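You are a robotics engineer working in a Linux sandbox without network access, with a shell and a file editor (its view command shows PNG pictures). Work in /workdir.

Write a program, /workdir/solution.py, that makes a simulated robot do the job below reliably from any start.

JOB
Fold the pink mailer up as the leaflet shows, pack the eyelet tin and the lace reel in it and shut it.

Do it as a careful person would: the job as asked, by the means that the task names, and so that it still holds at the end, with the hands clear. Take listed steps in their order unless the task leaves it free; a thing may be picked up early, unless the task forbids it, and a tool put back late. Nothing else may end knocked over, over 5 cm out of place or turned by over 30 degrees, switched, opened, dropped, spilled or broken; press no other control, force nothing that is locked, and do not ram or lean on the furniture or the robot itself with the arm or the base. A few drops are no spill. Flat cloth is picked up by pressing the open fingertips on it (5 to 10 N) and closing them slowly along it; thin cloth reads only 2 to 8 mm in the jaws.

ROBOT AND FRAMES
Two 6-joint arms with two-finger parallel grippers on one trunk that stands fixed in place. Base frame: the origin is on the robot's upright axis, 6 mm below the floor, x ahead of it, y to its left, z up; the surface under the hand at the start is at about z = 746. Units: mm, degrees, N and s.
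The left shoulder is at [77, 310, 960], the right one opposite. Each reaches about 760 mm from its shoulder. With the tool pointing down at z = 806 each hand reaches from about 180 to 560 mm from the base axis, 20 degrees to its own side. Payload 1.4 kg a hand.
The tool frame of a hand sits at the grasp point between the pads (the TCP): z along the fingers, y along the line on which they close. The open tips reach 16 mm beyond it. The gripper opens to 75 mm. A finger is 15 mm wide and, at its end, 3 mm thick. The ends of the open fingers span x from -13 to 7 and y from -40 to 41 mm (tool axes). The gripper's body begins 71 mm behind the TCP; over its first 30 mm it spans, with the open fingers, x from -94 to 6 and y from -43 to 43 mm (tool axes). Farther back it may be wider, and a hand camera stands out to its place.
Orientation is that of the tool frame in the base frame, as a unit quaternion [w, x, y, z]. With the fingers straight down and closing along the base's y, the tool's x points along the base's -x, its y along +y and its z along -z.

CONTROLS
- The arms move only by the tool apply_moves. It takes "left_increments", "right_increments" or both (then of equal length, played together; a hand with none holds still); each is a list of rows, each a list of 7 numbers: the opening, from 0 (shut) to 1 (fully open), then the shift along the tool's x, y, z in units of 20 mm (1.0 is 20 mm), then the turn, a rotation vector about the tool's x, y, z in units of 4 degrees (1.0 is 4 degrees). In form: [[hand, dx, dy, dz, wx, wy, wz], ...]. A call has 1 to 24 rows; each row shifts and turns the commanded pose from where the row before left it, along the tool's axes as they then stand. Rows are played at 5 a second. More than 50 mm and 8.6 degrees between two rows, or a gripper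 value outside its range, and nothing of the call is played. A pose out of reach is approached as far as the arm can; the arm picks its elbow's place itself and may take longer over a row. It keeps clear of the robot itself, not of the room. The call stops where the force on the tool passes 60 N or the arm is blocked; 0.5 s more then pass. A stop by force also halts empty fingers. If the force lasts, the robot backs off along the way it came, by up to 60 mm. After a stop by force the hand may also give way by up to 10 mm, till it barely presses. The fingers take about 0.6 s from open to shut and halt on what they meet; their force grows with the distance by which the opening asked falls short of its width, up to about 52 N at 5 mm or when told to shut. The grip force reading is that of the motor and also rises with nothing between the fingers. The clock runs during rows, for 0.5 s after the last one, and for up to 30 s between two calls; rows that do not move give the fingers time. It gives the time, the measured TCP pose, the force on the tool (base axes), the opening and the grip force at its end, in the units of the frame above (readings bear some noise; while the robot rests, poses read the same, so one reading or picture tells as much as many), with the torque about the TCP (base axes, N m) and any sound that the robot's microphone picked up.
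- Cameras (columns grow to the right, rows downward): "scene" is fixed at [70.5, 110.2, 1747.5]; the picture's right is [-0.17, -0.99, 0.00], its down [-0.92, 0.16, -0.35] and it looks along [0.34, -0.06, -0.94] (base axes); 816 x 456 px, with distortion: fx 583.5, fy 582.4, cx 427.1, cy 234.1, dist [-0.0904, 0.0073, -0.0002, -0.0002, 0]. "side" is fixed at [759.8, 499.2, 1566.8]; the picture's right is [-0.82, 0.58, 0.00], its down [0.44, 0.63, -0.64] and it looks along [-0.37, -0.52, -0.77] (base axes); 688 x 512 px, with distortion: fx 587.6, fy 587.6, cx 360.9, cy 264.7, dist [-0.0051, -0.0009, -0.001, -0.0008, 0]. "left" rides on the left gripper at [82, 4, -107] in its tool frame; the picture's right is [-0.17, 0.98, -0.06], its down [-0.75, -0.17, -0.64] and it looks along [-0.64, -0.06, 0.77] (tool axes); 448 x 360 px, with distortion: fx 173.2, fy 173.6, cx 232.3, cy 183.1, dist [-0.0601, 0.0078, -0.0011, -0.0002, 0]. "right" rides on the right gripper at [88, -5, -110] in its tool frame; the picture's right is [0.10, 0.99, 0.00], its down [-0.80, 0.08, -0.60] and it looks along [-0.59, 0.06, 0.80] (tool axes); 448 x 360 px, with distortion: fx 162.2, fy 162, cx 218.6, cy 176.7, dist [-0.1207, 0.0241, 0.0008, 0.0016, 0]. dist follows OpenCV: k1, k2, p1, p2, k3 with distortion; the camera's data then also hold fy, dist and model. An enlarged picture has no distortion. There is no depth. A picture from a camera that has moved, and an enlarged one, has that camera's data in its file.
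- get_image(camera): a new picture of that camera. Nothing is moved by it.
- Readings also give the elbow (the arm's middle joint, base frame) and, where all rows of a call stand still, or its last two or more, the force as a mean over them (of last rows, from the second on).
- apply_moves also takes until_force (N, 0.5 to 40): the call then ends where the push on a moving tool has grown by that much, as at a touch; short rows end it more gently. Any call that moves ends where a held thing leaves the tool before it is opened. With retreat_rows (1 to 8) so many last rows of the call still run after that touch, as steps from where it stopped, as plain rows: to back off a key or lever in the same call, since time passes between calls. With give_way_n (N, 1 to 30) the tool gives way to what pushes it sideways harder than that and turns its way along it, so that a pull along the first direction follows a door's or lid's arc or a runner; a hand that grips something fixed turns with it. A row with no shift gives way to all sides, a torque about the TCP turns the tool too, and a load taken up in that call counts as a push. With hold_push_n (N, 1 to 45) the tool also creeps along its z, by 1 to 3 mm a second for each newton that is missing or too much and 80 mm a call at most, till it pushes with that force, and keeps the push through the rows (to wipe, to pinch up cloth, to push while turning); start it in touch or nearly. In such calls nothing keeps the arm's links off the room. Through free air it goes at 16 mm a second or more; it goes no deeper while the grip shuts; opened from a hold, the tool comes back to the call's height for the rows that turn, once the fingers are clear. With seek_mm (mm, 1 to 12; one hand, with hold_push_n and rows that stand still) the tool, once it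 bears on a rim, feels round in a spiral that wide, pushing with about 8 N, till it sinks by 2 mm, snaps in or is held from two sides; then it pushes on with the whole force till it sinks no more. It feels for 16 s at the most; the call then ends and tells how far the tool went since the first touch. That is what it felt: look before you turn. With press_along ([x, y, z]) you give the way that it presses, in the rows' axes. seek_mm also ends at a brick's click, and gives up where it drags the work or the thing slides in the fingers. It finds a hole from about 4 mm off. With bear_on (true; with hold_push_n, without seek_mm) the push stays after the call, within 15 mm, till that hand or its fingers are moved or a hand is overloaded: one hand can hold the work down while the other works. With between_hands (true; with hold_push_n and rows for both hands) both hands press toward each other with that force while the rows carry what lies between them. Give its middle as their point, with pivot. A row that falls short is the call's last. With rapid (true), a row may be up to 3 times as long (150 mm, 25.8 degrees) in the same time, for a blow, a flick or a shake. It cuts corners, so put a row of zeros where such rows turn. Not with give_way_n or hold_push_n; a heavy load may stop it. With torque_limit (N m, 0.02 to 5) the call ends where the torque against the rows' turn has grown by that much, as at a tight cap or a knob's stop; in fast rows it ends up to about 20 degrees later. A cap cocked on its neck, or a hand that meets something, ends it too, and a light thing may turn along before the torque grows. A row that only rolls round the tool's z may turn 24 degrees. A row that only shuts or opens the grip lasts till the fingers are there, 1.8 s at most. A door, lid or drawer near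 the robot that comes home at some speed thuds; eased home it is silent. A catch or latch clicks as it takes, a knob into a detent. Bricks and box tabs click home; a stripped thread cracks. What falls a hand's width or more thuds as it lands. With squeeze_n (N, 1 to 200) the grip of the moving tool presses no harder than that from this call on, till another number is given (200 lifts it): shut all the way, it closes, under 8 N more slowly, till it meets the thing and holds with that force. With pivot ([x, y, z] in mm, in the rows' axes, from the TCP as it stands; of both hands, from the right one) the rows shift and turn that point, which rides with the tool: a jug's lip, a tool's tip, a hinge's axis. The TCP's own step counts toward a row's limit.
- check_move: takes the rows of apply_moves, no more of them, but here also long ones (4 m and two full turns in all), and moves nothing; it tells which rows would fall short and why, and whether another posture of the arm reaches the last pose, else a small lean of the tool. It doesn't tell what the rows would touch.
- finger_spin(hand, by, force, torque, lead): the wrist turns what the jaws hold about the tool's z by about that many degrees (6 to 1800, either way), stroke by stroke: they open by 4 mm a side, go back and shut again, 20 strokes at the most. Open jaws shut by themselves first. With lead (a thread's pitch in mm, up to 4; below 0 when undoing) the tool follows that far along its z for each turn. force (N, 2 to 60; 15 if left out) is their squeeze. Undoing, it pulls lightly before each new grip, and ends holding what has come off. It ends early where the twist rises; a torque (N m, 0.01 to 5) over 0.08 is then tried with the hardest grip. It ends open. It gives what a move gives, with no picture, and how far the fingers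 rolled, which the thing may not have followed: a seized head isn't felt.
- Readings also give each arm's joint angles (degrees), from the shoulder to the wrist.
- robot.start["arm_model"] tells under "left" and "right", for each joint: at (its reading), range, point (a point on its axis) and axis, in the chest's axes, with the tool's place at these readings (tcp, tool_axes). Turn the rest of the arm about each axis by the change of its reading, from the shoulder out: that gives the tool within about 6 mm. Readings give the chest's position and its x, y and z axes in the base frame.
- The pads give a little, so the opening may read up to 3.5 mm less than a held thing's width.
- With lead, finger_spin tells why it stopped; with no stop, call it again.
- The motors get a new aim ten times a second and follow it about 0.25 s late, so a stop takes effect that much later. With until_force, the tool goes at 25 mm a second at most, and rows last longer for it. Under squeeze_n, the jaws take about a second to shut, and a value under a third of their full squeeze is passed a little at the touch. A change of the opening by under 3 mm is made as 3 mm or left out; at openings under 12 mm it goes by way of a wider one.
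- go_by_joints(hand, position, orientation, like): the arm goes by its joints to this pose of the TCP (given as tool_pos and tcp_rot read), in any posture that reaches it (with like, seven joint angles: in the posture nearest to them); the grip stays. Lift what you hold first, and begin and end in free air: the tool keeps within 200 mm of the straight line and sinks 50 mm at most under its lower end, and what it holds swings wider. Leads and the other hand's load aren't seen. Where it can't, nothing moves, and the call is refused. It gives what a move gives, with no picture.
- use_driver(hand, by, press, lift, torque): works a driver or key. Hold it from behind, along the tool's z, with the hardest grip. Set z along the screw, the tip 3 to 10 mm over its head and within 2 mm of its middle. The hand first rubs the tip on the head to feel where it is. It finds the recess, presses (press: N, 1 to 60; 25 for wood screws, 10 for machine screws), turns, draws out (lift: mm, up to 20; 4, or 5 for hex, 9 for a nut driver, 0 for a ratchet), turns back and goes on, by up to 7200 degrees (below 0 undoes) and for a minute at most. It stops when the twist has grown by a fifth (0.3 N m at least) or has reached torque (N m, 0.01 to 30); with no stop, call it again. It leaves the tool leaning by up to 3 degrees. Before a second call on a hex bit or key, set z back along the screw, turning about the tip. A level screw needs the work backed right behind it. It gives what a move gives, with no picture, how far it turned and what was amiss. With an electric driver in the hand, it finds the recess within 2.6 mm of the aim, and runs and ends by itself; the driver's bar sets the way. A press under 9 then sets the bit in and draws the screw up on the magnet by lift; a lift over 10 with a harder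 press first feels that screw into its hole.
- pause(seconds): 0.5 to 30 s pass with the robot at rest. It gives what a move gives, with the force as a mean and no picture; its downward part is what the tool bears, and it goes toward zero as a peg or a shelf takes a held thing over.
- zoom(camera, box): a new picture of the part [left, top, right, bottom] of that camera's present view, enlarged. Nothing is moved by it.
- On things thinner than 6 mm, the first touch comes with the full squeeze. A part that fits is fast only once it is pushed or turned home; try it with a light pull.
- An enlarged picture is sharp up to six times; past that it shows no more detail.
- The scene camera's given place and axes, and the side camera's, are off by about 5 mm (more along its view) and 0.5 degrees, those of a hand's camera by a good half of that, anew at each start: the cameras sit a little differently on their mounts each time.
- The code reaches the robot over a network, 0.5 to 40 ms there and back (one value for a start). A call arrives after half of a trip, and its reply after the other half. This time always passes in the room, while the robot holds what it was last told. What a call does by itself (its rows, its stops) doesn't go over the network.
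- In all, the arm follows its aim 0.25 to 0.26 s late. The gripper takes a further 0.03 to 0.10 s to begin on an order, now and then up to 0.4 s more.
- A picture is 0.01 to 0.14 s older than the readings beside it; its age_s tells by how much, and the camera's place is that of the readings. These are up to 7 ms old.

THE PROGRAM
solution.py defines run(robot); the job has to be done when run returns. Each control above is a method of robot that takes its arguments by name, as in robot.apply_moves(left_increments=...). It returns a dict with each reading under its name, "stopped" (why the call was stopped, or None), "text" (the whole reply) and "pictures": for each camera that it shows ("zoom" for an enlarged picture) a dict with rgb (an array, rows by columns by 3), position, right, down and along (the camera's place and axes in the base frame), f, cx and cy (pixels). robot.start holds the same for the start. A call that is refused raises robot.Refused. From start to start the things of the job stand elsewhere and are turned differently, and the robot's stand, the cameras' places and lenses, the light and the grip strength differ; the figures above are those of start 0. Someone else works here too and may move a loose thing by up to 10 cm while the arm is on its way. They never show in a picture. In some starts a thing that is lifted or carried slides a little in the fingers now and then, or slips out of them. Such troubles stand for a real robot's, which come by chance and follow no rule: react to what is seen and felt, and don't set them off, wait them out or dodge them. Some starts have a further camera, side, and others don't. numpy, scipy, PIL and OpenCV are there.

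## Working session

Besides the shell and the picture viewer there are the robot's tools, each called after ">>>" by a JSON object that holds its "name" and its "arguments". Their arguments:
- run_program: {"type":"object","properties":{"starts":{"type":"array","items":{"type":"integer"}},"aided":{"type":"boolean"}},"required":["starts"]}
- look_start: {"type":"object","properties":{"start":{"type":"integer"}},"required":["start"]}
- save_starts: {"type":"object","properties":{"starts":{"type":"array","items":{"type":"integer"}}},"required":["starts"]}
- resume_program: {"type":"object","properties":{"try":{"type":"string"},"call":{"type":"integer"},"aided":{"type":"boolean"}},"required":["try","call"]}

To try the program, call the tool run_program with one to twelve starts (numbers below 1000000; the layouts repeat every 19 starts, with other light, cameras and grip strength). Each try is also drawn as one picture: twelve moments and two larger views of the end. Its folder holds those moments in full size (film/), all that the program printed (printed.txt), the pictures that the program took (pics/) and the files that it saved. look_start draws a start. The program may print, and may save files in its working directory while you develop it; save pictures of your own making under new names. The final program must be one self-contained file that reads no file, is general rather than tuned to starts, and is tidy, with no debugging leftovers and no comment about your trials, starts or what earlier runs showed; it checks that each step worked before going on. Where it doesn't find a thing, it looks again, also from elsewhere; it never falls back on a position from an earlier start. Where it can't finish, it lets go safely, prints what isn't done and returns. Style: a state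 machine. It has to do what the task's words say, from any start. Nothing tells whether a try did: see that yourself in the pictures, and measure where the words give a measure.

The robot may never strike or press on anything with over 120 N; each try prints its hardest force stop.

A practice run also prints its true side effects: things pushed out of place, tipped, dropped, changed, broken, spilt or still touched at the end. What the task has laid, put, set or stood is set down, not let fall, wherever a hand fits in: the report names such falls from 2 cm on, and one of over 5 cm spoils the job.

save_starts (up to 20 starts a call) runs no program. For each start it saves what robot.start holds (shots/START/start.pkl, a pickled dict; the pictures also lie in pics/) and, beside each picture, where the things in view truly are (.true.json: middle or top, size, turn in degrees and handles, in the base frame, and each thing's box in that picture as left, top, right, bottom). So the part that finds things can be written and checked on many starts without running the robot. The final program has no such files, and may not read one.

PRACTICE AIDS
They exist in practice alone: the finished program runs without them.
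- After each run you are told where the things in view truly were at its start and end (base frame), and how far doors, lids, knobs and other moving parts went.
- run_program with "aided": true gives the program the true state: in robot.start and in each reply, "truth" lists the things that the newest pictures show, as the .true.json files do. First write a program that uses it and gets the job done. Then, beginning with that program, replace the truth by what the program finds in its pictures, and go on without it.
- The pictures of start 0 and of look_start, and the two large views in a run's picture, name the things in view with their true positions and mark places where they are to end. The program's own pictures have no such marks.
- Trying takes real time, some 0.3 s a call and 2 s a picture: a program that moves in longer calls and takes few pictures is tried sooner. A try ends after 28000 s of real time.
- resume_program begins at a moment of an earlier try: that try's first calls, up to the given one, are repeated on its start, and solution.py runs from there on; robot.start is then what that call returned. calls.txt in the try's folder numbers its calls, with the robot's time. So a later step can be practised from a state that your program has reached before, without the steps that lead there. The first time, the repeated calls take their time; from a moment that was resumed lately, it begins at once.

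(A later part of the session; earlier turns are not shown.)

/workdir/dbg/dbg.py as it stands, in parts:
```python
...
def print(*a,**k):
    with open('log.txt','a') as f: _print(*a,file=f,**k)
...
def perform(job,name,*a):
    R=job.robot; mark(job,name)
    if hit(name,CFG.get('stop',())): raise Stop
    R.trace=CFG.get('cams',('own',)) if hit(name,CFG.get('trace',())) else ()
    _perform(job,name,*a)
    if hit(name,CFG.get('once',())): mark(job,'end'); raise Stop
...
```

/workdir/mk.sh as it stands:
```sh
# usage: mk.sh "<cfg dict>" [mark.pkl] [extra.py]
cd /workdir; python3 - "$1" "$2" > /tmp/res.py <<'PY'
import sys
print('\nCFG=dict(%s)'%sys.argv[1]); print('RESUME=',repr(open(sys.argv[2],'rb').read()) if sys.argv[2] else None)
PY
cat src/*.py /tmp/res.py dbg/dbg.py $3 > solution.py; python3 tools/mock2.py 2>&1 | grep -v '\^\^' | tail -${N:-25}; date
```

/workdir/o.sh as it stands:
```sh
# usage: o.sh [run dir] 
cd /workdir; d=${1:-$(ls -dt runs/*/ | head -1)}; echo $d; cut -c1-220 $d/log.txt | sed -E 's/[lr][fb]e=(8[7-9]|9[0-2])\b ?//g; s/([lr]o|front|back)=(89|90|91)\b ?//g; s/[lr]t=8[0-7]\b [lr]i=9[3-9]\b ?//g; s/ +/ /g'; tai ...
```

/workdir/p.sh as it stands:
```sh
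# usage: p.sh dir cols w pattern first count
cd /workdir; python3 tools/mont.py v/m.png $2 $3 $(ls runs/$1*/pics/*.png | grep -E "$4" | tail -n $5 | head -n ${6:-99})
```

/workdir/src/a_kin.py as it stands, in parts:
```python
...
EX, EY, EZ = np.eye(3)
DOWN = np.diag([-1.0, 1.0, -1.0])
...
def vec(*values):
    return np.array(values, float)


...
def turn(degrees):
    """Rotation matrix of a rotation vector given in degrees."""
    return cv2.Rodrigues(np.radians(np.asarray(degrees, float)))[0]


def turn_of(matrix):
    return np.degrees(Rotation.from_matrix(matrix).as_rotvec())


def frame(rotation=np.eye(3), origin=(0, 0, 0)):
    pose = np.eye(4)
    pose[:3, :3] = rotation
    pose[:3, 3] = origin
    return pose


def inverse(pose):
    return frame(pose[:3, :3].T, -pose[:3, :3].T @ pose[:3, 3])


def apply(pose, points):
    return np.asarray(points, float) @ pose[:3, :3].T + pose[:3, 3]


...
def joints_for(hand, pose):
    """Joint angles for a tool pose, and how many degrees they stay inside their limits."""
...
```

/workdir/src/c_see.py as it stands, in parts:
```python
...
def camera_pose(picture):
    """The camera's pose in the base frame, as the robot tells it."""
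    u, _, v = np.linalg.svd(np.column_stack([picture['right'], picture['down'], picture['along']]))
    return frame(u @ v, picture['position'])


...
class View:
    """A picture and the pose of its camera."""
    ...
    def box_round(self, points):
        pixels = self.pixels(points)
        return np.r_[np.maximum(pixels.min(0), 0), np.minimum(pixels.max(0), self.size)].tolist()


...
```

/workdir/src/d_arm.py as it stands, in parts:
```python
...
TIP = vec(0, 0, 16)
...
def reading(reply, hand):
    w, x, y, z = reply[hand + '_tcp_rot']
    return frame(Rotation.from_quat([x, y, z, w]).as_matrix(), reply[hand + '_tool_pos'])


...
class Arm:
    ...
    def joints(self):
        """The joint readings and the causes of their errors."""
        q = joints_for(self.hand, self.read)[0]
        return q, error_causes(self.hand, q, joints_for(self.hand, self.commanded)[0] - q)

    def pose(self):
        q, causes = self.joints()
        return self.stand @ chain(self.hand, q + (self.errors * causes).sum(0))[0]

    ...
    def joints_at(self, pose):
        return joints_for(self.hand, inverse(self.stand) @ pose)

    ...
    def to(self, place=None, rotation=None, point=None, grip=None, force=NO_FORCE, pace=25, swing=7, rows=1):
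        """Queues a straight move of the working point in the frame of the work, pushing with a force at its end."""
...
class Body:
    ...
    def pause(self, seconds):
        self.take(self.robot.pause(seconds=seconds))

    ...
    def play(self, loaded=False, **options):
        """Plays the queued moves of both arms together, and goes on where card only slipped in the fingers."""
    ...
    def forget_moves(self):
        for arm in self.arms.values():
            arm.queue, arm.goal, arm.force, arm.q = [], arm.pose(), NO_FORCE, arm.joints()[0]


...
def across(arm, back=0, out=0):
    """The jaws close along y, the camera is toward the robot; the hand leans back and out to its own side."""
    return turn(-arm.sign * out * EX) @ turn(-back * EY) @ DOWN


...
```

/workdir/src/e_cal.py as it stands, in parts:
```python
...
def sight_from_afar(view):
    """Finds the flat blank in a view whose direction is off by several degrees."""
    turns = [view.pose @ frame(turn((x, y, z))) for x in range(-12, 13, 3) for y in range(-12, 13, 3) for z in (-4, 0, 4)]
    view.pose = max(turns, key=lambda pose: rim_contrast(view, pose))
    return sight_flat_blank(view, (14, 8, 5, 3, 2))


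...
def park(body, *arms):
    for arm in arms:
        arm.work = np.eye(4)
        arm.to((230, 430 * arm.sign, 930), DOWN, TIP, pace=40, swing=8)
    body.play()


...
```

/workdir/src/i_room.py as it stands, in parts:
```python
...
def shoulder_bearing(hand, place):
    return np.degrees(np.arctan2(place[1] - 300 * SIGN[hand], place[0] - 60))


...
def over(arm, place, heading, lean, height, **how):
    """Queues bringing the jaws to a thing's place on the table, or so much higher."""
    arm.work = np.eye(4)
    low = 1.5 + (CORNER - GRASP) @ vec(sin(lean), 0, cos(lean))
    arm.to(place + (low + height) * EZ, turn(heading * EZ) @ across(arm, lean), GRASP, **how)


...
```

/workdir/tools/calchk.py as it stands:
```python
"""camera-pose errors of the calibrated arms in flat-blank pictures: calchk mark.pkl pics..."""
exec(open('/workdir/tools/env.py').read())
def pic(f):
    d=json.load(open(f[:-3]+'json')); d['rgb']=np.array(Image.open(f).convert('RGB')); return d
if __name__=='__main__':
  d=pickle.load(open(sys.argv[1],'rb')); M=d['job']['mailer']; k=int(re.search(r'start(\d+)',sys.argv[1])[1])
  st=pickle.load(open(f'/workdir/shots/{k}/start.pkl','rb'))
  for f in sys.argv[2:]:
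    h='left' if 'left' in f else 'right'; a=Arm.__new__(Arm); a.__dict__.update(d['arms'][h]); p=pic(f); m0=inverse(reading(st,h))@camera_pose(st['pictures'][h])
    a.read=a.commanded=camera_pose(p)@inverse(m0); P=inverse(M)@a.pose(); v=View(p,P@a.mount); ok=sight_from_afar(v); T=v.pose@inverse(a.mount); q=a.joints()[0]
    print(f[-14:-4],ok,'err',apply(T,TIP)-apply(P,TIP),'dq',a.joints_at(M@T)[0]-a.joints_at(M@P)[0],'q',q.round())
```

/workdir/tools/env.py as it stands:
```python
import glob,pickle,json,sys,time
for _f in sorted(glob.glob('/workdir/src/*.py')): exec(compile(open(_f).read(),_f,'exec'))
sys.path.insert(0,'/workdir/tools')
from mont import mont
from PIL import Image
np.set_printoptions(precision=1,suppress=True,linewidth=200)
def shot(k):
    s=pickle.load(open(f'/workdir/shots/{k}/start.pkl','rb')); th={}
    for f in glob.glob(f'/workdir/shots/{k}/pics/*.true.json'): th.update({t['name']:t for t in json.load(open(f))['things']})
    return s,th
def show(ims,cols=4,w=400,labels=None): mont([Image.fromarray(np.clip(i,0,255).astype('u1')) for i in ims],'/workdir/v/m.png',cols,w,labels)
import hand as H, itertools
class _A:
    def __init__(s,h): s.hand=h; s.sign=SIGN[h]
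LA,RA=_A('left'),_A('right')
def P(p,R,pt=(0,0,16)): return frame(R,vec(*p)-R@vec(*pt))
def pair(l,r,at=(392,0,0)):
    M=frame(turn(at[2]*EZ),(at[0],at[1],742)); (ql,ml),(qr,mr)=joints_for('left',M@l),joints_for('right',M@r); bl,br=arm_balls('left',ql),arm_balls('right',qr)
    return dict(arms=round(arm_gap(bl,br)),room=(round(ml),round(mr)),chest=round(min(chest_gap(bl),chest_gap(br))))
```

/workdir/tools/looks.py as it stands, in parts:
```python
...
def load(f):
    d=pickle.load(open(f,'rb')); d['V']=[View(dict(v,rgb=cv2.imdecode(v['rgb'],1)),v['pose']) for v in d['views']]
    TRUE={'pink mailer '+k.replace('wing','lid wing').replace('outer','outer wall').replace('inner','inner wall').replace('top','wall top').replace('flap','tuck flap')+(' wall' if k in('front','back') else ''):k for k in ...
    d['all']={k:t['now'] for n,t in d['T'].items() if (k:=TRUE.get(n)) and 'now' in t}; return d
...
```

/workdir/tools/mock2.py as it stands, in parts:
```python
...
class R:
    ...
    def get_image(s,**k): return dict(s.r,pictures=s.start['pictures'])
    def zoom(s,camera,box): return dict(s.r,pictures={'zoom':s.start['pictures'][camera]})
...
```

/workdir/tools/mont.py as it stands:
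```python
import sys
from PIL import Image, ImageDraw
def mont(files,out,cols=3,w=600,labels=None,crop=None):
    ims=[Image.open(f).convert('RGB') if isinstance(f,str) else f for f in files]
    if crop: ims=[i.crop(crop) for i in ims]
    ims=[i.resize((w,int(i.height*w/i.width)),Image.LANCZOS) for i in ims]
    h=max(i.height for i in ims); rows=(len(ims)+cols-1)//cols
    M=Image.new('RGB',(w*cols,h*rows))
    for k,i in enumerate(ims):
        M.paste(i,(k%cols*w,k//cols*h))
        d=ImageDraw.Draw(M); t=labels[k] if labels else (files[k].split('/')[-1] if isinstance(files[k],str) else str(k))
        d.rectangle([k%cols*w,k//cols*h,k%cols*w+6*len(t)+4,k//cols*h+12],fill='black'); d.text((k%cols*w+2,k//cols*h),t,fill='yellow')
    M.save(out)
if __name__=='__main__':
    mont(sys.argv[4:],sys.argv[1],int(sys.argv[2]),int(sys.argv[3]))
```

View /workdir/v/m.png

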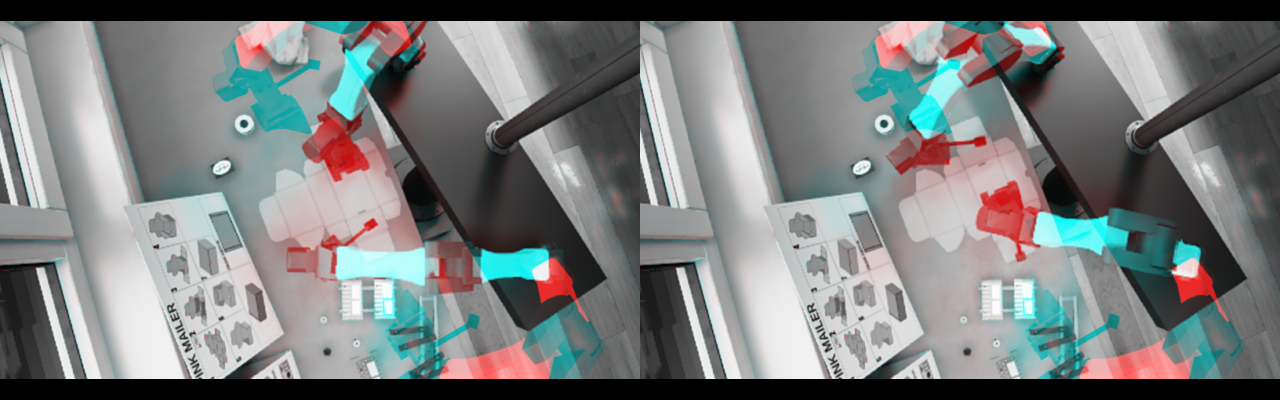

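```bash
cd /workdir && cat > /tmp/raw.py <<'E'
__name__='x'
exec(open('/workdir/tools/calchk.py').read())
st=pickle.load(open(f'/workdir/shots/9/start.pkl','rb')); h='left'; m0=inverse(reading(st,h))@camera_pose(st['pictures'][h])
for mk,fs in (('057',sorted(glob.glob('runs/070_start9/pics/*left.png'))[1:12]),('127',sorted(glob.glob('runs/074_start9/pics/*left.png'))[:6]+['runs/072_start9/pics/173_left.png'])):
  d=pickle.load(open(f'runs/070_start9/mark_{mk}.pkl','rb')); M=inverse(d['arms'][h]['stand'])@d['job']['mailer']; mount=d['arms'][h]['mount']
  for f in fs:
    p=pic(f); read=camera_pose(p)@inverse(m0); v=View(p,inverse(M)@read@mount); ok=sight_from_afar(v); T=M@v.pose@inverse(mount)
    print(f[-12:-9],read[:3,3].round(),T[:3,3]-read[:3,3],turn_of(T[:3,:3]@read[:3,:3].T),(joints_for(h,T)[0]-joints_for(h,read)[0]))
E
python3 /tmp/raw.py
```

```text
005 [420.  16. 862.] [10.6 -8.4  3.1] [-2.3 -2.3  0.3] [ 0.2  0.7 -0.5 -4.2 -0.9  1.5]
008 [431. -69. 836.] [  6.2 -13.8   7.9] [-3.7 -1.4  0.1] [ 0.2  0.3 -0.3 -3.5 -1.2  1.4]
010 [ 390. -126.  843.] [  4.1 -16.7   0.4] [-4.7 -0.5  0.2] [-0.   0.6 -0.4 -3.7 -1.6  1.3]
012 [348. -63. 816.] [  2.5 -19.   -4.4] [-4.3 -1.2  1. ] [ 0.5  0.4 -0.3 -3.7 -1.4  1.6]
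014 [403. -15. 808.] [ 15.8 -13.4  -3.9] [-3.4 -1.9  1.7] [-0.5  1.8 -2.8 -2.6 -1.4  1.3]
017 [374. -13. 817.] [ 10.8 -15.2   1.3] [-3.2 -1.9  1. ] [ 0.1  0.6 -0.8 -3.4 -1.   1.4]
019 [366. -63. 813.] [  5.8 -13.9   7.7] [-3.3 -1.2 -0. ] [ 0.3  0.4 -0.5 -3.7 -1.2  1.4]
021 [ 415. -152.  834.] [  3.9 -13.3   7.3] [-3.9 -0.5  0.1] [ 0.   0.3 -0.4 -3.5 -1.3  1.4]
024 [ 319. -154.  805.] [  5.3 -14.3   3.2] [-3.5 -0.7  0.8] [ 0.   0.2 -0.1 -4.  -1.   1.5]
026 [312. -81. 816.] [  3.8 -16.6  -3.6] [-4.2 -0.6  1.3] [-0.   0.2 -0.1 -4.  -1.6  1.3]
028 [ 384. -120.  843.] [  2.3 -16.2   0. ] [-4.3 -0.2  0.3] [ 0.1  0.7 -0.9 -3.2 -1.5  1.3]
152 [344.  93. 785.] [ 13.7 -15.4  -1.9] [-3.3 -2.4  1.2] [ 0.1  0.6 -1.1 -3.3 -1.6  1.2]
155 [370.  74. 785.] [ 12.8 -14.3  -2.5] [-3.4 -2.6  1.2] [ 0.   0.3 -0.4 -3.9 -1.6  1.2]
158 [398.  54. 786.] [ 11.9 -13.9  -3.4] [-3.4 -2.5  1.2] [ 0.   0.2 -0.  -4.1 -1.6  1.2]
162 [416.  37. 787.] [ 14.3 -12.5  -4.7] [-3.5 -2.4  1.4] [-0.3  0.7 -0.7 -3.9 -1.7  1.1]
165 [431.  19. 787.] [20.2 -9.5 -5.4] [-3.5 -2.3  2. ] [-1.   2.3 -3.8 -2.4 -1.7  1. ]
168 [437.   7. 787.] [25.8 -6.3 -5.5] [-3.1 -2.2  2.8] [ -1.6   6.4 -11.9   2.   -1.4   1.2]
173 [417. -60. 758.] [25.5 -7.3 -3.8] [-3.5 -1.4  3. ] [ -1.9   9.9 -19.3   6.   -1.6   1.3]
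```

```bash
cd /workdir && cat > x/reach.py <<'E'

def work(job):
    R=job.robot; b=job.body; arm=job.left
    def err(arm):
        P=inverse(job.mailer)@arm.pose(); v=View(R.get_image(camera=arm.hand)['pictures'][arm.hand],P@arm.mount); ok=sight_from_afar(v); T=v.pose@inverse(arm.mount); return (apply(T,TIP)-apply(P,TIP)).round()
    def st(tag):
        r=R.pause(seconds=.5); P=inverse(job.mailer)@arm.pose()
        print('X',tag,apply(P,TIP).round(),'err',err(arm),'right',err(job.right),vec(*r['left_joint angles']).round(),r['left_contact_force'])
        if tag: R.zoom(camera='side',box=R.side.box_round(vec((0,200,830),(130,400,1030),(0,400,830),(130,200,1030),(520,0,980),(430,0,730))))
    rot=turn(20*EZ)@across(arm)
    for x,y,z,ro,tag in ((40,150,30,rot,'z'),(85,110,30,rot,'z'),(85,110,90,rot,''),(85,110,30,across(arm,8),''),(85,110,30,across(arm,16),''),(20,30,30,rot,''),(-40,-20,30,rot,''),(125,200,30,rot,'')):
        try: arm.to((x,y,z),ro,TIP,0); arm.to(); b.play(); st(tag)
        except Trouble as e: print(e); b.forget_moves()
E
N=1 sh mk.sh "" runs/070_start9/mark_127.pkl x/reach.py
```

```text
AttributeError: module 'solution' has no attribute 'CUR'
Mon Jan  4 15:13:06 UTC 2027
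```

>>> {"name": "resume_program", "arguments": {"try": "070_start9", "call": 127}}

```text
start 9: the program ran to its end; ended at 188 s after 34 calls; force stops 0; side effects: none; picture: runs/075_start9/film.png
truly, at the start (base frame, mm): pink mailer middle [330.0, -178.0, 737.0], turned -107.0 degrees; eyelet tin middle [513.0, -26.0, 744.0], turned 96.0 degrees; pink mailer inside top [334.0, -179.0, 739.0], turned -107.0 degrees; lace reel middle [499.0, -405.0, 745.0], turned -115.0 degrees; board rest middle [364.0, 350.0, 741.0], turned -30.0 degrees; spacer strip middle [400.0, 349.0, 746.0], turned -11.0 degrees; spacer strip middle [409.0, 410.0, 747.0], turned 0.0 degrees; spacer strip middle [402.0, 312.0, 744.0], turned -24.0 degrees; spacer strip middle [418.0, 438.0, 747.0], turned -11.0 degrees; spacer strip middle [427.0, 482.0, 738.0], turned -11.0 degrees; book page middle [415.0, 206.0, 749.0], turned -120.0 degrees; pink mailer right outer wall middle [298.0, -282.0, 737.0], turned to -0.0 degrees (shut 90.0, open 0.0); pink mailer right wall top middle [288.0, -315.0, 737.0], turned to -0.0 degrees (shut 90.0, open 0.0); pink mailer right front ear middle [227.0, -247.0, 737.0], turned to -0.0 degrees (shut 90.0, open 0.0); pink mailer right inner wall middle [278.0, -346.0, 737.0], turned to -0.0 degrees (shut 90.0, open 0.0); pink mailer right back ear middle [376.0, -293.0, 737.0], turned to 0.0 degrees (shut 90.0, open 0.0)
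truly, at the end (base frame, mm): pink mailer middle [333.0, -96.0, 737.0], turned -99.0 degrees; eyelet tin middle [613.0, -328.0, 744.0], turned -3.0 degrees; pink mailer inside top [337.0, -97.0, 739.0], turned -99.0 degrees; lace reel middle [499.0, -405.0, 745.0], turned -115.0 degrees; book page middle [490.0, 163.0, 749.0], turned -120.0 degrees; board rest middle [453.0, 184.0, 741.0], turned -120.0 degrees; thumb nut middle [582.0, 168.0, 741.0], turned 46.0 degrees; pink mailer left lid wing middle [502.0, -32.0, 737.0], turned to 0.0 degrees (shut 90.0, open 0.0); pink mailer left back ear middle [425.0, -13.0, 737.0], turned to 0.0 degrees (shut 90.0, open 0.0); book page middle [415.0, 206.0, 749.0], turned -120.0 degrees; pink mailer left inner wall middle [360.0, 78.0, 737.0], turned to 0.1 degrees (shut 90.0, open 0.0); pink mailer right inner wall middle [306.0, -270.0, 738.0], turned to 0.0 degrees (shut 90.0, open 0.0); pink mailer right wall top middle [311.0, -237.0, 737.0], turned to 0.4 degrees (shut 90.0, open 0.0); pink mailer right back ear middle [395.0, -203.0, 737.0], turned to 0.2 degrees (shut 90.0, open 0.0); pink mailer left wall top middle [355.0, 45.0, 737.0], turned to -0.1 degrees (shut 90.0, open 0.0); pink mailer right outer wall middle [316.0, -204.0, 737.0], turned to -0.0 degrees (shut 90.0, open 0.0)
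truly, parts that move: pink mailer right outer wall turns from 90 (shut) to 0 (open) degrees: -0 at the start, -0 to -0 on the way, -0 at the end; pink mailer right wall top turns from 90 (shut) to 0 (open) degrees: -0 at the start, -0 to 0.4 on the way, 0.4 at the end; pink mailer right front ear turns from 90 (shut) to 0 (open) degrees: -0 at the start, -0 to 0.1 on the way, 0.1 at the end; pink mailer right inner wall turns from 90 (shut) to 0 (open) degrees: -0 at the start, -0 to -0 on the way, 0 at the end; pink mailer right back ear turns from 90 (shut) to 0 (open) degrees: 0 at the start, 0 to 0.2 on the way, 0.2 at the end; pink mailer right lid wing turns from 90 (shut) to 0 (open) degrees: 0 at the start, 0 to 0 on the way, 0 at the end; pink mailer left inner wall turns from 90 (shut) to 0 (open) degrees: 0.1 at the start, 0.1 to 0.1 on the way, 0.1 at the end; pink mailer left wall top turns from 90 (shut) to 0 (open) degrees: -0.1 at the start, -0.1 to -0.1 on the way, -0.1 at the end
left: ['fold the left back ear']
```

```bash
cd /workdir && sh o.sh; sh p.sh 075 2 640 zoom 2
```

```text
runs/075_start9/
X z [ 39. 149. 31.] err [ 1. -0. 0.] right [-1. -0. 1.] [32. 54. 0. 72. 58. 91. 42.] [-4.4, 2.6, 0.3]
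X z [ 83. 106. 30.] err [15. 11. -1.] right [-2. -0. 1.] [35. 72. 0. 36. 75. 91. 44.] [-5.8, 4.0, 0.2]
X [ 85. 106. 91.] err [15. 12. -3.] right [-2. -0. 1.] [34. 66. 0. 34. 81. 90. 44.] [1.3, -1.0, -1.2]
X [ 85. 111. 27.] err [ 4. 4. -0.] right [-2. 0. 2.] [37. 63. 0. 53. 61. 94. 27.] [5.6, -3.9, -1.3]
X [ 86. 109. 30.] err [-1. -0. 0.] right [-2. 1. 2.] [38. 54. 0. 70. 45. 99. 27.] [5.6, -3.3, -0.8]
X [21. 32. 31.] err [ 9. 5. -0.] right [-1. -0. 1.] [46. 66. 0. 47. 70. 91. 55.] [-3.7, 6.5, 0.3]
X [-39. -21. 31.] err [-1. 1. -0.] right [-2. -0. 2.] [54. 62. 0. 55. 66. 90. 64.] [2.4, -4.6, -1.0]
X [129. 200. 31.] err [12. 12. -3.] right [-1. -0. 1.] [23. 72. 0. 36. 74. 91. 34.] [3.8, -1.3, -0.3]
MARK 161 end t=188
left: ['fold the left back ear'] 
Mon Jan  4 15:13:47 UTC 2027
```

View /workdir/v/m.png

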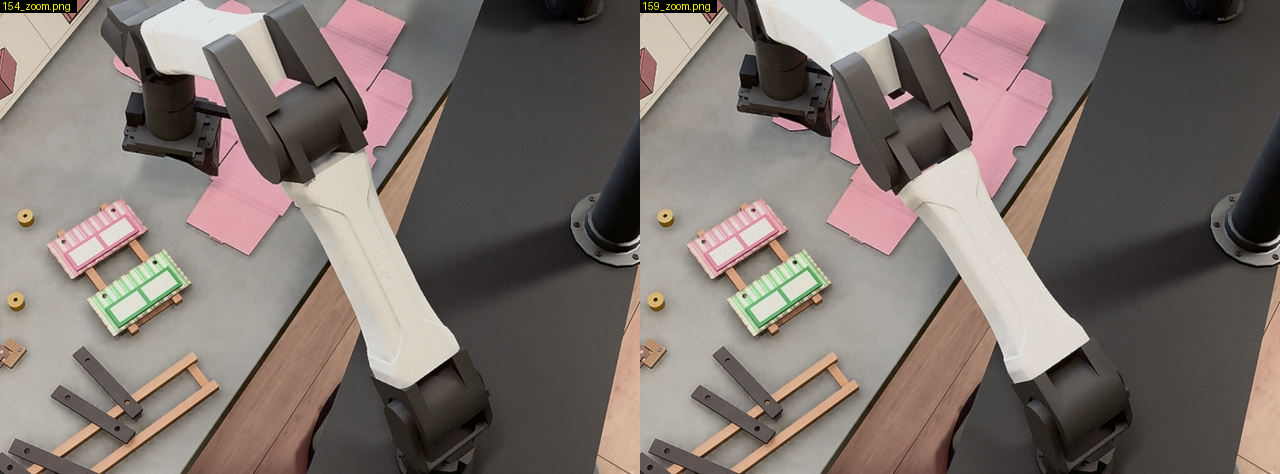

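```bash
cd /workdir
cat > x/reach.py <<'E'

def work(job):
    R=job.robot; b=job.body; perform(job,'find',survey,())
    def err(arm):
        P=inverse(job.mailer)@arm.pose(); v=View(R.get_image(camera=arm.hand)['pictures'][arm.hand],P@arm.mount); ok=sight_from_afar(v); T=v.pose@inverse(arm.mount); return ok,job.mailer[:3,:3]@(apply(T,TIP)-apply(P,TIP))
    for arm in (job.left,job.right):
        park(b,job.left,job.right); s=arm.sign; sh=vec(60,300*s,job.mailer[2,3]+70)
        for off in (-12,4,20):
            hd=shoulder_bearing(arm.hand,apply(job.mailer,(40,0,0)))-s*off; d=turn(hd*EZ)@EX; out=[]
            for r in (420,440,455,470,485,500,470,440):
                try:
                    if arm.joints_at(frame(DOWN,sh+r*d-DOWN@TIP))[1]<1: continue
                    arm.to(sh+r*d,DOWN,TIP,0); arm.to(); b.play(); ok,e=err(arm); out.append('%.0f:'%arm.joints()[0][2]+('%.0f,%.0f'%tuple((turn(-hd*EZ)@e)[:2]) if ok else '?'))
                except Trouble as e: b.forget_moves()
            print('X',arm.hand[0],'%.0f'%arm.joints()[0][0],*out)
E
N=1 sh mk.sh "" "" x/reach.py
```

```text
TypeError: 'NoneType' object is not subscriptable
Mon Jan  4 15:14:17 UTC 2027
```

>>> {"name": "run_program", "arguments": {"starts": [9,28,17,3,14], "aided": true}}

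```text
start 9: the program ran to its end; ended at 102 s after 119 calls; force stops 0; side effects: none; picture: runs/076_start9/film.png
truly, at the start (base frame, mm): pink mailer middle [330.0, -178.0, 737.0], turned -107.0 degrees; eyelet tin middle [513.0, -26.0, 744.0], turned 96.0 degrees; pink mailer inside top [334.0, -179.0, 739.0], turned -107.0 degrees; lace reel middle [499.0, -405.0, 745.0], turned -115.0 degrees; board rest middle [364.0, 350.0, 741.0], turned -30.0 degrees; spacer strip middle [400.0, 349.0, 746.0], turned -11.0 degrees; spacer strip middle [409.0, 410.0, 747.0], turned 0.0 degrees; spacer strip middle [402.0, 312.0, 744.0], turned -24.0 degrees; spacer strip middle [418.0, 438.0, 747.0], turned -11.0 degrees; spacer strip middle [427.0, 482.0, 738.0], turned -11.0 degrees; book page middle [415.0, 206.0, 749.0], turned -120.0 degrees; pink mailer right outer wall middle [298.0, -282.0, 737.0], turned to -0.0 degrees (shut 90.0, open 0.0); pink mailer right wall top middle [288.0, -315.0, 737.0], turned to -0.0 degrees (shut 90.0, open 0.0); pink mailer right front ear middle [227.0, -247.0, 737.0], turned to -0.0 degrees (shut 90.0, open 0.0); pink mailer right inner wall middle [278.0, -346.0, 737.0], turned to -0.0 degrees (shut 90.0, open 0.0); pink mailer right back ear middle [376.0, -293.0, 737.0], turned to 0.0 degrees (shut 90.0, open 0.0)
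truly, at the end (base frame, mm): pink mailer middle [330.0, -178.0, 737.0], turned -107.0 degrees; eyelet tin middle [513.0, -26.0, 744.0], turned 96.0 degrees; pink mailer inside top [334.0, -179.0, 739.0], turned -107.0 degrees; lace reel middle [499.0, -405.0, 745.0], turned -115.0 degrees; pink mailer left inner wall middle [382.0, -10.0, 737.0], turned to -0.0 degrees (shut 90.0, open 0.0); pink mailer left wall top middle [372.0, -42.0, 737.0], turned to -0.0 degrees (shut 90.0, open 0.0); pink mailer left outer wall middle [362.0, -74.0, 737.0], turned to -0.0 degrees (shut 90.0, open 0.0); pink mailer left back ear middle [433.0, -110.0, 737.0], turned to 0.0 degrees (shut 90.0, open 0.0); pink mailer left front ear middle [284.0, -63.0, 737.0], turned to -0.0 degrees (shut 90.0, open 0.0); pink mailer left lid wing middle [507.0, -140.0, 737.0], turned to 0.0 degrees (shut 90.0, open 0.0); pink mailer back wall middle [406.0, -202.0, 737.0], turned to -0.0 degrees (shut 90.0, open 0.0); pink mailer front wall middle [254.0, -155.0, 737.0], turned to 0.0 degrees (shut 90.0, open 0.0); book page middle [490.0, 163.0, 749.0], turned -120.0 degrees; board rest middle [453.0, 184.0, 741.0], turned -120.0 degrees; pink mailer lid middle [480.0, -225.0, 737.0], turned to -0.0 degrees (shut 90.0, open 0.0); book page middle [415.0, 206.0, 749.0], turned -120.0 degrees
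truly, parts that move: pink mailer right outer wall turns from 90 (shut) to 0 (open) degrees: -0 at the start, -0 to -0 on the way, -0 at the end; pink mailer right wall top turns from 90 (shut) to 0 (open) degrees: -0 at the start, -0 to -0 on the way, -0 at the end; pink mailer right front ear turns from 90 (shut) to 0 (open) degrees: -0 at the start, -0 to -0 on the way, -0 at the end; pink mailer right inner wall turns from 90 (shut) to 0 (open) degrees: -0 at the start, -0 to -0 on the way, -0 at the end; pink mailer right back ear turns from 90 (shut) to 0 (open) degrees: 0 at the start, 0 to 0 on the way, 0 at the end; pink mailer left inner wall turns from 90 (shut) to 0 (open) degrees: -0 at the start, -0 to -0 on the way, -0 at the end; pink mailer left wall top turns from 90 (shut) to 0 (open) degrees: -0 at the start, -0 to -0 on the way, -0 at the end; pink mailer left outer wall turns from 90 (shut) to 0 (open) degrees: -0 at the start, -0 to -0 on the way, -0 at the end
left: ['fold the left back ear']

start 28: the program ran to its end; ended at 111 s after 127 calls; force stops 0; side effects: none; picture: runs/076_start28/film.png
truly, at the start (base frame, mm): pink mailer middle [330.0, -178.0, 737.0], turned -107.0 degrees; eyelet tin middle [513.0, -26.0, 744.0], turned 96.0 degrees; pink mailer inside top [334.0, -179.0, 739.0], turned -107.0 degrees; lace reel middle [499.0, -405.0, 745.0], turned -115.0 degrees; pink mailer right inner wall middle [278.0, -346.0, 737.0], turned to -0.0 degrees (shut 90.0, open 0.0); board rest middle [364.0, 350.0, 741.0], turned -30.0 degrees; pink mailer right wall top middle [288.0, -315.0, 737.0], turned to -0.0 degrees (shut 90.0, open 0.0); spacer strip middle [400.0, 349.0, 746.0], turned -11.0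 degrees; pink mailer right outer wall middle [298.0, -282.0, 737.0], turned to -0.0 degrees (shut 90.0, open 0.0); spacer strip middle [409.0, 410.0, 747.0], turned 0.0 degrees; spacer strip middle [402.0, 312.0, 744.0], turned -24.0 degrees; spacer strip middle [418.0, 438.0, 747.0], turned -11.0 degrees; pink mailer right front ear middle [227.0, -247.0, 737.0], turned to -0.0 degrees (shut 90.0, open 0.0); pink mailer right back ear middle [376.0, -293.0, 737.0], turned to 0.0 degrees (shut 90.0, open 0.0); spacer strip middle [427.0, 482.0, 738.0], turned -11.0 degrees; book page middle [415.0, 206.0, 749.0], turned -120.0 degrees
truly, at the end (base frame, mm): pink mailer middle [330.0, -178.0, 737.0], turned -107.0 degrees; eyelet tin middle [513.0, -26.0, 744.0], turned 96.0 degrees; pink mailer inside top [334.0, -179.0, 739.0], turned -107.0 degrees; lace reel middle [499.0, -405.0, 745.0], turned -115.0 degrees; pink mailer left inner wall middle [382.0, -10.0, 737.0], turned to -0.0 degrees (shut 90.0, open 0.0); pink mailer left wall top middle [372.0, -42.0, 737.0], turned to -0.0 degrees (shut 90.0, open 0.0); pink mailer left outer wall middle [362.0, -74.0, 737.0], turned to -0.0 degrees (shut 90.0, open 0.0); pink mailer left back ear middle [433.0, -109.0, 737.0], turned to 0.0 degrees (shut 90.0, open 0.0); pink mailer left front ear middle [284.0, -63.0, 737.0], turned to -0.0 degrees (shut 90.0, open 0.0); pink mailer left lid wing middle [507.0, -140.0, 737.0], turned to 0.0 degrees (shut 90.0, open 0.0); pink mailer back wall middle [406.0, -202.0, 737.0], turned to -0.0 degrees (shut 90.0, open 0.0); pink mailer front wall middle [254.0, -155.0, 737.0], turned to 0.0 degrees (shut 90.0, open 0.0); book page middle [490.0, 163.0, 749.0], turned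 -120.0 degrees; board rest middle [453.0, 184.0, 741.0], turned -120.0 degrees; pink mailer lid middle [480.0, -225.0, 737.0], turned to -0.0 degrees (shut 90.0, open 0.0); book page middle [415.0, 206.0, 749.0], turned -120.0 degrees
truly, parts that move: pink mailer right inner wall turns from 90 (shut) to 0 (open) degrees: -0 at the start, -0 to -0 on the way, -0 at the end; pink mailer right wall top turns from 90 (shut) to 0 (open) degrees: -0 at the start, -0 to -0 on the way, -0 at the end; pink mailer right outer wall turns from 90 (shut) to 0 (open) degrees: -0 at the start, -0 to -0 on the way, -0 at the end; pink mailer right front ear turns from 90 (shut) to 0 (open) degrees: -0 at the start, -0 to -0 on the way, -0 at the end; pink mailer right back ear turns from 90 (shut) to 0 (open) degrees: 0 at the start, 0 to 0 on the way, 0 at the end; pink mailer left inner wall turns from 90 (shut) to 0 (open) degrees: -0 at the start, -0 to -0 on the way, -0 at the end; pink mailer left wall top turns from 90 (shut) to 0 (open) degrees: -0 at the start, -0 to -0 on the way, -0 at the end; pink mailer left outer wall turns from 90 (shut) to 0 (open) degrees: -0 at the start, -0 to -0 on the way, -0 at the end
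left: ['fold the left back ear']

start 17: the program ran to its end; ended at 114 s after 139 calls; force stops 0; side effects: none; picture: runs/076_start17/film.png
truly, at the start (base frame, mm): pink mailer middle [390.0, 85.0, 742.0], turned -95.0 degrees; eyelet tin middle [589.0, 230.0, 749.0], turned 172.0 degrees; pink mailer inside top [394.0, 85.0, 743.0], turned -95.0 degrees; lace reel middle [491.0, -199.0, 750.0], turned -46.0 degrees; yellow baby t-shirt middle [426.0, -413.0, 762.0], its own corners (two of the hem, then the upper outer ends) [[362.0, -489.0, 742.0], [412.0, -477.0, 762.0], [516.0, -497.0, 743.0], [393.0, -319.0, 741.0]], the middle of its top edge [511.0, -447.0, 749.0], 26% lying open; spacer strip middle [402.0, 521.0, 753.0], turned -3.0 degrees; spacer strip middle [400.0, 478.0, 747.0], turned -1.0 degrees; spacer strip middle [404.0, 564.0, 753.0], turned -3.0 degrees; book page middle [373.0, 369.0, 754.0], turned -80.0 degrees; spacer strip middle [406.0, 606.0, 753.0], turned -3.0 degrees; board rest middle [409.0, 585.0, 746.0], turned 15.0 degrees; board rest middle [420.0, 376.0, 746.0], turned -80.0 degrees; spacer strip middle [408.0, 649.0, 753.0], turned -3.0 degrees; book page middle [467.0, 384.0, 754.0], turned -80.0 degrees; pink mailer left inner wall middle [406.0, 260.0, 742.0], turned to -0.0 degrees (shut 90.0, open 0.0); pink mailer left wall top middle [403.0, 227.0, 742.0], turned to -0.0 degrees (shut 90.0, open 0.0)
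truly, at the end (base frame, mm): pink mailer middle [390.0, 85.0, 742.0], turned -95.0 degrees; eyelet tin middle [589.0, 230.0, 749.0], turned 172.0 degrees; pink mailer inside top [394.0, 85.0, 743.0], turned -95.0 degrees; lace reel middle [491.0, -199.0, 750.0], turned -46.0 degrees; pink mailer front wall middle [312.0, 92.0, 742.0], turned to 0.0 degrees (shut 90.0, open 0.0); pink mailer left front ear middle [321.0, 188.0, 742.0], turned to -0.0 degrees (shut 90.0, open 0.0); pink mailer right front ear middle [304.0, -4.0, 742.0], turned to -0.0 degrees (shut 90.0, open 0.0); pink mailer left outer wall middle [400.0, 194.0, 742.0], turned to -0.0 degrees (shut 90.0, open 0.0); pink mailer right outer wall middle [381.0, -23.0, 742.0], turned to -0.0 degrees (shut 90.0, open 0.0); pink mailer left wall top middle [403.0, 227.0, 742.0], turned to -0.0 degrees (shut 90.0, open 0.0); pink mailer right wall top middle [378.0, -57.0, 742.0], turned to -0.0 degrees (shut 90.0, open 0.0); pink mailer left inner wall middle [406.0, 260.0, 742.0], turned to -0.0 degrees (shut 90.0, open 0.0); pink mailer back wall middle [470.0, 78.0, 742.0], turned to -0.0 degrees (shut 90.0, open 0.0); book page middle [373.0, 369.0, 754.0], turned -80.0 degrees; pink mailer right inner wall middle [375.0, -90.0, 742.0], turned to -0.0 degrees (shut 90.0, open 0.0); pink mailer left back ear middle [476.0, 174.0, 742.0], turned to 0.0 degrees (shut 90.0, open 0.0)
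truly, parts that move: pink mailer left inner wall turns from 90 (shut) to 0 (open) degrees: -0 at the start, -0 to -0 on the way, -0 at the end; pink mailer left wall top turns from 90 (shut) to 0 (open) degrees: -0 at the start, -0 to -0 on the way, -0 at the end; pink mailer left front ear turns from 90 (shut) to 0 (open) degrees: -0 at the start, -0 to -0 on the way, -0 at the end; pink mailer left outer wall turns from 90 (shut) to 0 (open) degrees: -0 at the start, -0 to -0 on the way, -0 at the end; pink mailer left back ear turns from 90 (shut) to 0 (open) degrees: 0 at the start, 0 to 0 on the way, 0 at the end; pink mailer left lid wing turns from 90 (shut) to 0 (open) degrees: 0 at the start, 0 to 0 on the way, 0 at the end; pink mailer back wall turns from 90 (shut) to 0 (open) degrees: -0 at the start, -0 to -0 on the way, -0 at the end; pink mailer lid turns from 90 (shut) to 0 (open) degrees: -0 at the start, -0 to -0 on the way, -0 at the end
left: ['fold the left back ear']

start 3: the program ran to its end; ended at 110 s after 131 calls; force stops 0; side effects: none; picture: runs/076_start3/film.png
truly, at the start (base frame, mm): pink mailer middle [363.0, -92.0, 744.0], turned -91.0 degrees; eyelet tin middle [591.0, 98.0, 752.0], turned -33.0 degrees; pink mailer inside top [367.0, -92.0, 746.0], turned -91.0 degrees; lace reel middle [594.0, -360.0, 751.0], turned -3.0 degrees; yellow baby t-shirt middle [322.0, -553.0, 764.0], its own corners (two of the hem, then the upper outer ends) [[243.0, -614.0, 745.0], [295.0, -612.0, 765.0], [392.0, -653.0, 746.0], [309.0, -454.0, 744.0]], the middle of its top edge [398.0, -603.0, 751.0], 26% lying open; board rest middle [461.0, 431.0, 748.0], turned -13.0 degrees; spacer strip middle [488.0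, 361.0, 753.0], turned -15.0 degrees; spacer strip middle [500.0, 408.0, 752.0], turned -15.0 degrees; spacer strip middle [494.0, 311.0, 751.0], turned -31.0 degrees; spacer strip middle [529.0, 481.0, 751.0], turned -8.0 degrees; spacer strip middle [525.0, 503.0, 752.0], turned -15.0 degrees; book page middle [438.0, 186.0, 757.0], turned -97.0 degrees; board rest middle [479.0, 181.0, 748.0], turned -97.0 degrees; pink mailer right inner wall middle [360.0, -268.0, 744.0], turned to -0.0 degrees (shut 90.0, open 0.0); book page middle [520.0, 176.0, 757.0], turned -97.0 degrees; book page middle [590.0, 580.0, 756.0], turned -119.0 degrees
truly, at the end (base frame, mm): pink mailer middle [363.0, -92.0, 744.0], turned -91.0 degrees; eyelet tin middle [591.0, 98.0, 752.0], turned -33.0 degrees; pink mailer inside top [367.0, -92.0, 746.0], turned -91.0 degrees; lace reel middle [594.0, -360.0, 751.0], turned -3.0 degrees; pink mailer left wall top middle [365.0, 51.0, 744.0], turned to -0.0 degrees (shut 90.0, open 0.0); pink mailer left outer wall middle [364.0, 17.0, 744.0], turned to -0.0 degrees (shut 90.0, open 0.0); pink mailer left inner wall middle [366.0, 84.0, 744.0], turned to -0.0 degrees (shut 90.0, open 0.0); pink mailer left front ear middle [286.0, 6.0, 744.0], turned to -0.0 degrees (shut 90.0, open 0.0); pink mailer left back ear middle [442.0, 3.0, 744.0], turned to 0.0 degrees (shut 90.0, open 0.0); pink mailer front wall middle [283.0, -90.0, 744.0], turned to 0.0 degrees (shut 90.0, open 0.0); book page middle [438.0, 186.0, 757.0], turned -97.0 degrees; pink mailer back wall middle [442.0, -93.0, 744.0], turned to -0.0 degrees (shut 90.0, open 0.0); pink mailer left lid wing middle [521.0, -5.0, 744.0], turned to 0.0 degrees (shut 90.0, open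 0.0); board rest middle [479.0, 181.0, 748.0], turned -97.0 degrees; book page middle [520.0, 176.0, 757.0], turned -97.0 degrees; pink mailer right front ear middle [283.0, -187.0, 744.0], turned to -0.0 degrees (shut 90.0, open 0.0)
truly, parts that move: pink mailer right inner wall turns from 90 (shut) to 0 (open) degrees: -0 at the start, -0 to -0 on the way, -0 at the end; pink mailer right wall top turns from 90 (shut) to 0 (open) degrees: -0 at the start, -0 to -0 on the way, -0 at the end; pink mailer right front ear turns from 90 (shut) to 0 (open) degrees: -0 at the start, -0 to -0 on the way, -0 at the end; pink mailer right outer wall turns from 90 (shut) to 0 (open) degrees: -0 at the start, -0 to -0 on the way, -0 at the end; pink mailer right back ear turns from 90 (shut) to 0 (open) degrees: 0 at the start, 0 to 0 on the way, 0 at the end; pink mailer left inner wall turns from 90 (shut) to 0 (open) degrees: -0 at the start, -0 to -0 on the way, -0 at the end; pink mailer left wall top turns from 90 (shut) to 0 (open) degrees: -0 at the start, -0 to -0 on the way, -0 at the end; pink mailer left outer wall turns from 90 (shut) to 0 (open) degrees: -0 at the start, -0 to -0 on the way, -0 at the end
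left: ['fold the left back ear']

start 14: the program ran to its end; ended at 112 s after 137 calls; force stops 0; side effects: none; picture: runs/076_start14/film.png
truly, at the start (base frame, mm): pink mailer middle [324.0, 67.0, 738.0], turned -96.0 degrees; eyelet tin middle [473.0, -219.0, 746.0], turned -71.0 degrees; pink mailer inside top [328.0, 66.0, 740.0], turned -96.0 degrees; lace reel middle [494.0, 256.0, 745.0], turned 87.0 degrees; yellow baby t-shirt middle [420.0, -442.0, 758.0], its own corners (two of the hem, then the upper outer ends) [[376.0, -532.0, 738.0], [422.0, -508.0, 759.0], [527.0, -502.0, 740.0], [366.0, -359.0, 738.0]], the middle of its top edge [511.0, -454.0, 745.0], 26% lying open; pink mailer left outer wall middle [336.0, 175.0, 738.0], turned to -0.0 degrees (shut 90.0, open 0.0); pink mailer left wall top middle [340.0, 209.0, 738.0], turned to -0.0 degrees (shut 90.0, open 0.0); pink mailer left inner wall middle [343.0, 242.0, 738.0], turned to -0.0 degrees (shut 90.0, open 0.0); pink mailer left back ear middle [412.0, 154.0, 738.0], turned to 0.0 degrees (shut 90.0, open 0.0); pink mailer left front ear middle [257.0, 171.0, 738.0], turned to -0.0 degrees (shut 90.0, open 0.0); book page middle [323.0, 317.0, 750.0], turned -87.0 degrees; pink mailer back wall middle [403.0, 58.0, 738.0], turned to -0.0 degrees (shut 90.0, open 0.0); pink mailer left lid wing middle [490.0, 138.0, 738.0], turned to 0.0 degrees (shut 90.0, open 0.0); pink mailer front wall middle [245.0, 76.0, 738.0], turned to 0.0 degrees (shut 90.0, open 0.0); board rest middle [277.0, 315.0, 742.0], turned -87.0 degrees; book page middle [230.0, 313.0, 750.0], turned -87.0 degrees
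truly, at the end (base frame, mm): pink mailer middle [324.0, 67.0, 738.0], turned -96.0 degrees; eyelet tin middle [473.0, -219.0, 746.0], turned -71.0 degrees; pink mailer inside top [328.0, 66.0, 740.0], turned -96.0 degrees; lace reel middle [494.0, 256.0, 745.0], turned 87.0 degrees; pink mailer front wall middle [245.0, 76.0, 738.0], turned to 0.0 degrees (shut 90.0, open 0.0); pink mailer left front ear middle [257.0, 171.0, 738.0], turned to -0.0 degrees (shut 90.0, open 0.0); pink mailer left outer wall middle [336.0, 175.0, 738.0], turned to -0.0 degrees (shut 90.0, open 0.0); pink mailer right front ear middle [236.0, -20.0, 738.0], turned to -0.0 degrees (shut 90.0, open 0.0); pink mailer left wall top middle [340.0, 209.0, 738.0], turned to -0.0 degrees (shut 90.0, open 0.0); pink mailer left inner wall middle [343.0, 242.0, 738.0], turned to -0.0 degrees (shut 90.0, open 0.0); pink mailer right outer wall middle [312.0, -41.0, 738.0], turned to -0.0 degrees (shut 90.0, open 0.0); book page middle [230.0, 313.0, 750.0], turned -87.0 degrees; spacer strip middle [184.0, 404.0, 747.0], turned 11.0 degrees; spacer strip middle [173.0, 475.0, 749.0], turned 4.0 degrees; pink mailer back wall middle [403.0, 58.0, 738.0], turned to -0.0 degrees (shut 90.0, open 0.0); pink mailer left back ear middle [412.0, 154.0, 738.0], turned to 0.0 degrees (shut 90.0, open 0.0)
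truly, parts that move: pink mailer left outer wall turns from 90 (shut) to 0 (open) degrees: -0 at the start, -0 to -0 on the way, -0 at the end; pink mailer left wall top turns from 90 (shut) to 0 (open) degrees: -0 at the start, -0 to -0 on the way, -0 at the end; pink mailer left inner wall turns from 90 (shut) to 0 (open) degrees: -0 at the start, -0 to -0 on the way, -0 at the end; pink mailer left back ear turns from 90 (shut) to 0 (open) degrees: 0 at the start, 0 to 0 on the way, 0 at the end; pink mailer left front ear turns from 90 (shut) to 0 (open) degrees: -0 at the start, -0 to -0 on the way, -0 at the end; pink mailer back wall turns from 90 (shut) to 0 (open) degrees: -0 at the start, -0 to -0 on the way, -0 at the end; pink mailer left lid wing turns from 90 (shut) to 0 (open) degrees: 0 at the start, 0 to 0 on the way, 0 at the end; pink mailer front wall turns from 90 (shut) to 0 (open) degrees: 0 at the start, 0 to 0 on the way, 0 at the end
left: ['fold the left back ear']
```

```bash
cd /workdir && for d in runs/076*; do echo $d; grep -E "^X|TROUBLE|^find" $d/log.txt | sed 's/-0\b/0/g'| cut -c1-130; done
```

```text
runs/076_start14
X l 23 71:-1,0 61:-1,1 51:-1,1 40:-1,0 40:-1,1 59:-2,0
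X l 37 75:-1,-1 65:-1,0 58:-1,0 47:-1,0 48:-1,0 65:-2,-1
X l 53 79:-1,0 70:-1,0 63:-1,0 55:0,0 45:0,1 55:-1,-1 71:-1,-1
X r 35 75:0,0 66:0,0 57:-1,0 47:-1,0 47:-1,0 64:-1,1
X r 50 76:-1,0 69:0,0 60:0,0 51:0,0 39:-1,0 51:-1,2 68:0,1
X r 65 81:0,0 71:0,0 65:0,0 57:0,0 48:-1,0 57:-1,1 72:0,1
runs/076_start17
X l 15 66:-2,1 56:-3,0 45:-4,0 55:-3,1
X l 30 69:-2,2 60:-2,3 51:-2,2 38:-3,1 38:-3,0 59:-2,1
X l 44 75:-2,0 66:-2,1 59:-3,0 50:-3,-1 37:-4,-1 49:-4,2 66:-3,1
X r 32 81:2,-2 73:-1,-1 65:-3,1 57:-5,2 47:-9,3 57:-6,2 72:-2,0
X r 47 83:2,-3 75:1,-3 68:1,-3 60:-1,-1 50:-4,2 37:-10,5 60:-1,-1 74:1,-1
X r 63 84:0,-5 77:0,-5 71:0,-5 64:0,-5 55:0,-4 45:-3,-2 63:0,-4 77:-1,-4
runs/076_start28
X l 40 70:0,1 60:1,2 51:3,8 38:7,15 38:7,15 61:0,1
X l 56 75:-1,0 66:0,1 58:-1,1 48:1,4 48:1,4 66:-1,0
X l 56
X r 6 81:0,-1 73:0,-1 65:0,-1 58:0,0 48:-1,0 57:-1,-1 72:-1,1
X r 21 81:0,2 73:0,0 66:0,0 59:-1,1 49:-1,1 58:-1,0 73:-1,1
X r 37 83:-1,0 75:0,0 69:0,0 62:-1,1 53:-1,0 41:-1,0 61:-1,0 75:-1,1
runs/076_start3
X l 32 64:-1,0 53:-1,0 41:2,3 53:-1,1
X l 46 71:-1,3 61:-1,3 53:-1,1 41:-1,1 41:-1,1 62:-1,1
X l 61 76:-1,1 67:0,1 59:0,1 50:-1,1 37:-1,1 51:-1,2 67:-1,1
X r 18 71:0,0 60:0,1 51:0,0 39:0,0 40:0,0 60:-1,-1
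X r 33 72:0,-2 63:0,-2 54:0,-1 44:0,-2 44:0,-2 62:0,-1
X r 48 75:0,-1 66:0,-2 58:0,-2 48:0,-2 37:0,-2 48:-1,-3 66:-1,-2
runs/076_start9
X l 41 69:-1,-1 59:2,1 50:5,7 58:1,1
X l 55 75:0,-1 65:1,0 57:1,0 46:2,4 47:2,4 65:0,-2
X l 55
X r 6 75:0,-1 66:0,-1 58:0,-2 48:0,-1 48:0,-1 65:-1,-1
X r 21 76:-1,-2 67:-1,-1 59:-2,-2 50:-2,-1 38:-3,-2 50:-2,-1 67:-1,0
X r 36 78:-1,-1 69:-1,-1 63:-1,-1 54:-1,-1 42:-2,-1 53:-2,-1 69:-1,-1
```

```bash
cd /workdir && grep -h TEXT runs/071_start17/log.txt | cut -c1-400; tail -4 runs/071_start17/calls.txt | cut -c1-600; grep -h "^fit" runs/076_start{9,28}/log.txt; cat tools/window.py
```

```text
  TEXT 171 ['left hand out of reach, approached as far as the arm can: row 24 (row 24: joint 4 at its end (1 is at the shoulder); short by 9.0 mm and 4.0 degrees)']
170 126.1 s get_image
171 131.4 s apply_moves
172 132.1 s go_by_joints
173 132.9 s go_by_joints
fit left [2.8 0.7 1.8 1.8 7.9 0.6 0.5 0.8 0.6 0.7 0.3] [ 0.2 -0.6 -0.8 -3.4 -1.3  1.2]
fit right [0.3 0.7 0.4 1.1 0.7 0.5 0.3 0.4 0.7 0.6 0.2] [ 0.4 -0.5  0.3  1.3  1.8 -0.1]
fit left [ 1.   0.7  0.2  0.8 11.5  0.4  0.6  0.2  0.4  0.4  0.2] [-0.6  0.1 -1.  -3.6 -1.3  1.2]
fit right [0.4 3.  0.4 0.5 0.3 0.6 0.3 0.3 0.2 0.3 0.9] [ 0.6 -0.   0.2  1.5  1.7 -0.3]
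exec(open('/workdir/tools/env.py').read())
class R: start=shot(0)[0]; Refused=KeyError
class T:
    height=740.5
    def gaps(p): return np.full(len(p),99.)
    inset=gaps
AMPLE=30
job=Job(R); job.table=T; job.set_mailer(frame(origin=(390,-30,742)))
G=[(x,-30,0) for x in (290,320,350,370,390,410,430,450)]+[(400,y,a) for y,a in((-110,0),(-70,0),(10,0),(50,0),(-30,-10),(-30,10))]+[(340,y,a) for y,a in((-110,0),(70,0),(-30,-15),(-30,15))]
print(' '*14,*['%4d'%g[0] for g in G]);print(' '*14,*['%4d'%g[1] for g in G]);print(' '*14,*['%4d'%g[2] for g in G])
N=list(STATES); N.insert(3,N[3])
for n in N:
    if not STATES[n].folds: continue
    r=Rehearsal(job,STATES[n].act); print(n[-14:],*['%4d'%r.margin(motion=frame(turn(a*EZ),(x,y,742))@inverse(job.mailer)) for x,y,a in G]); job.angles=r.angles
```

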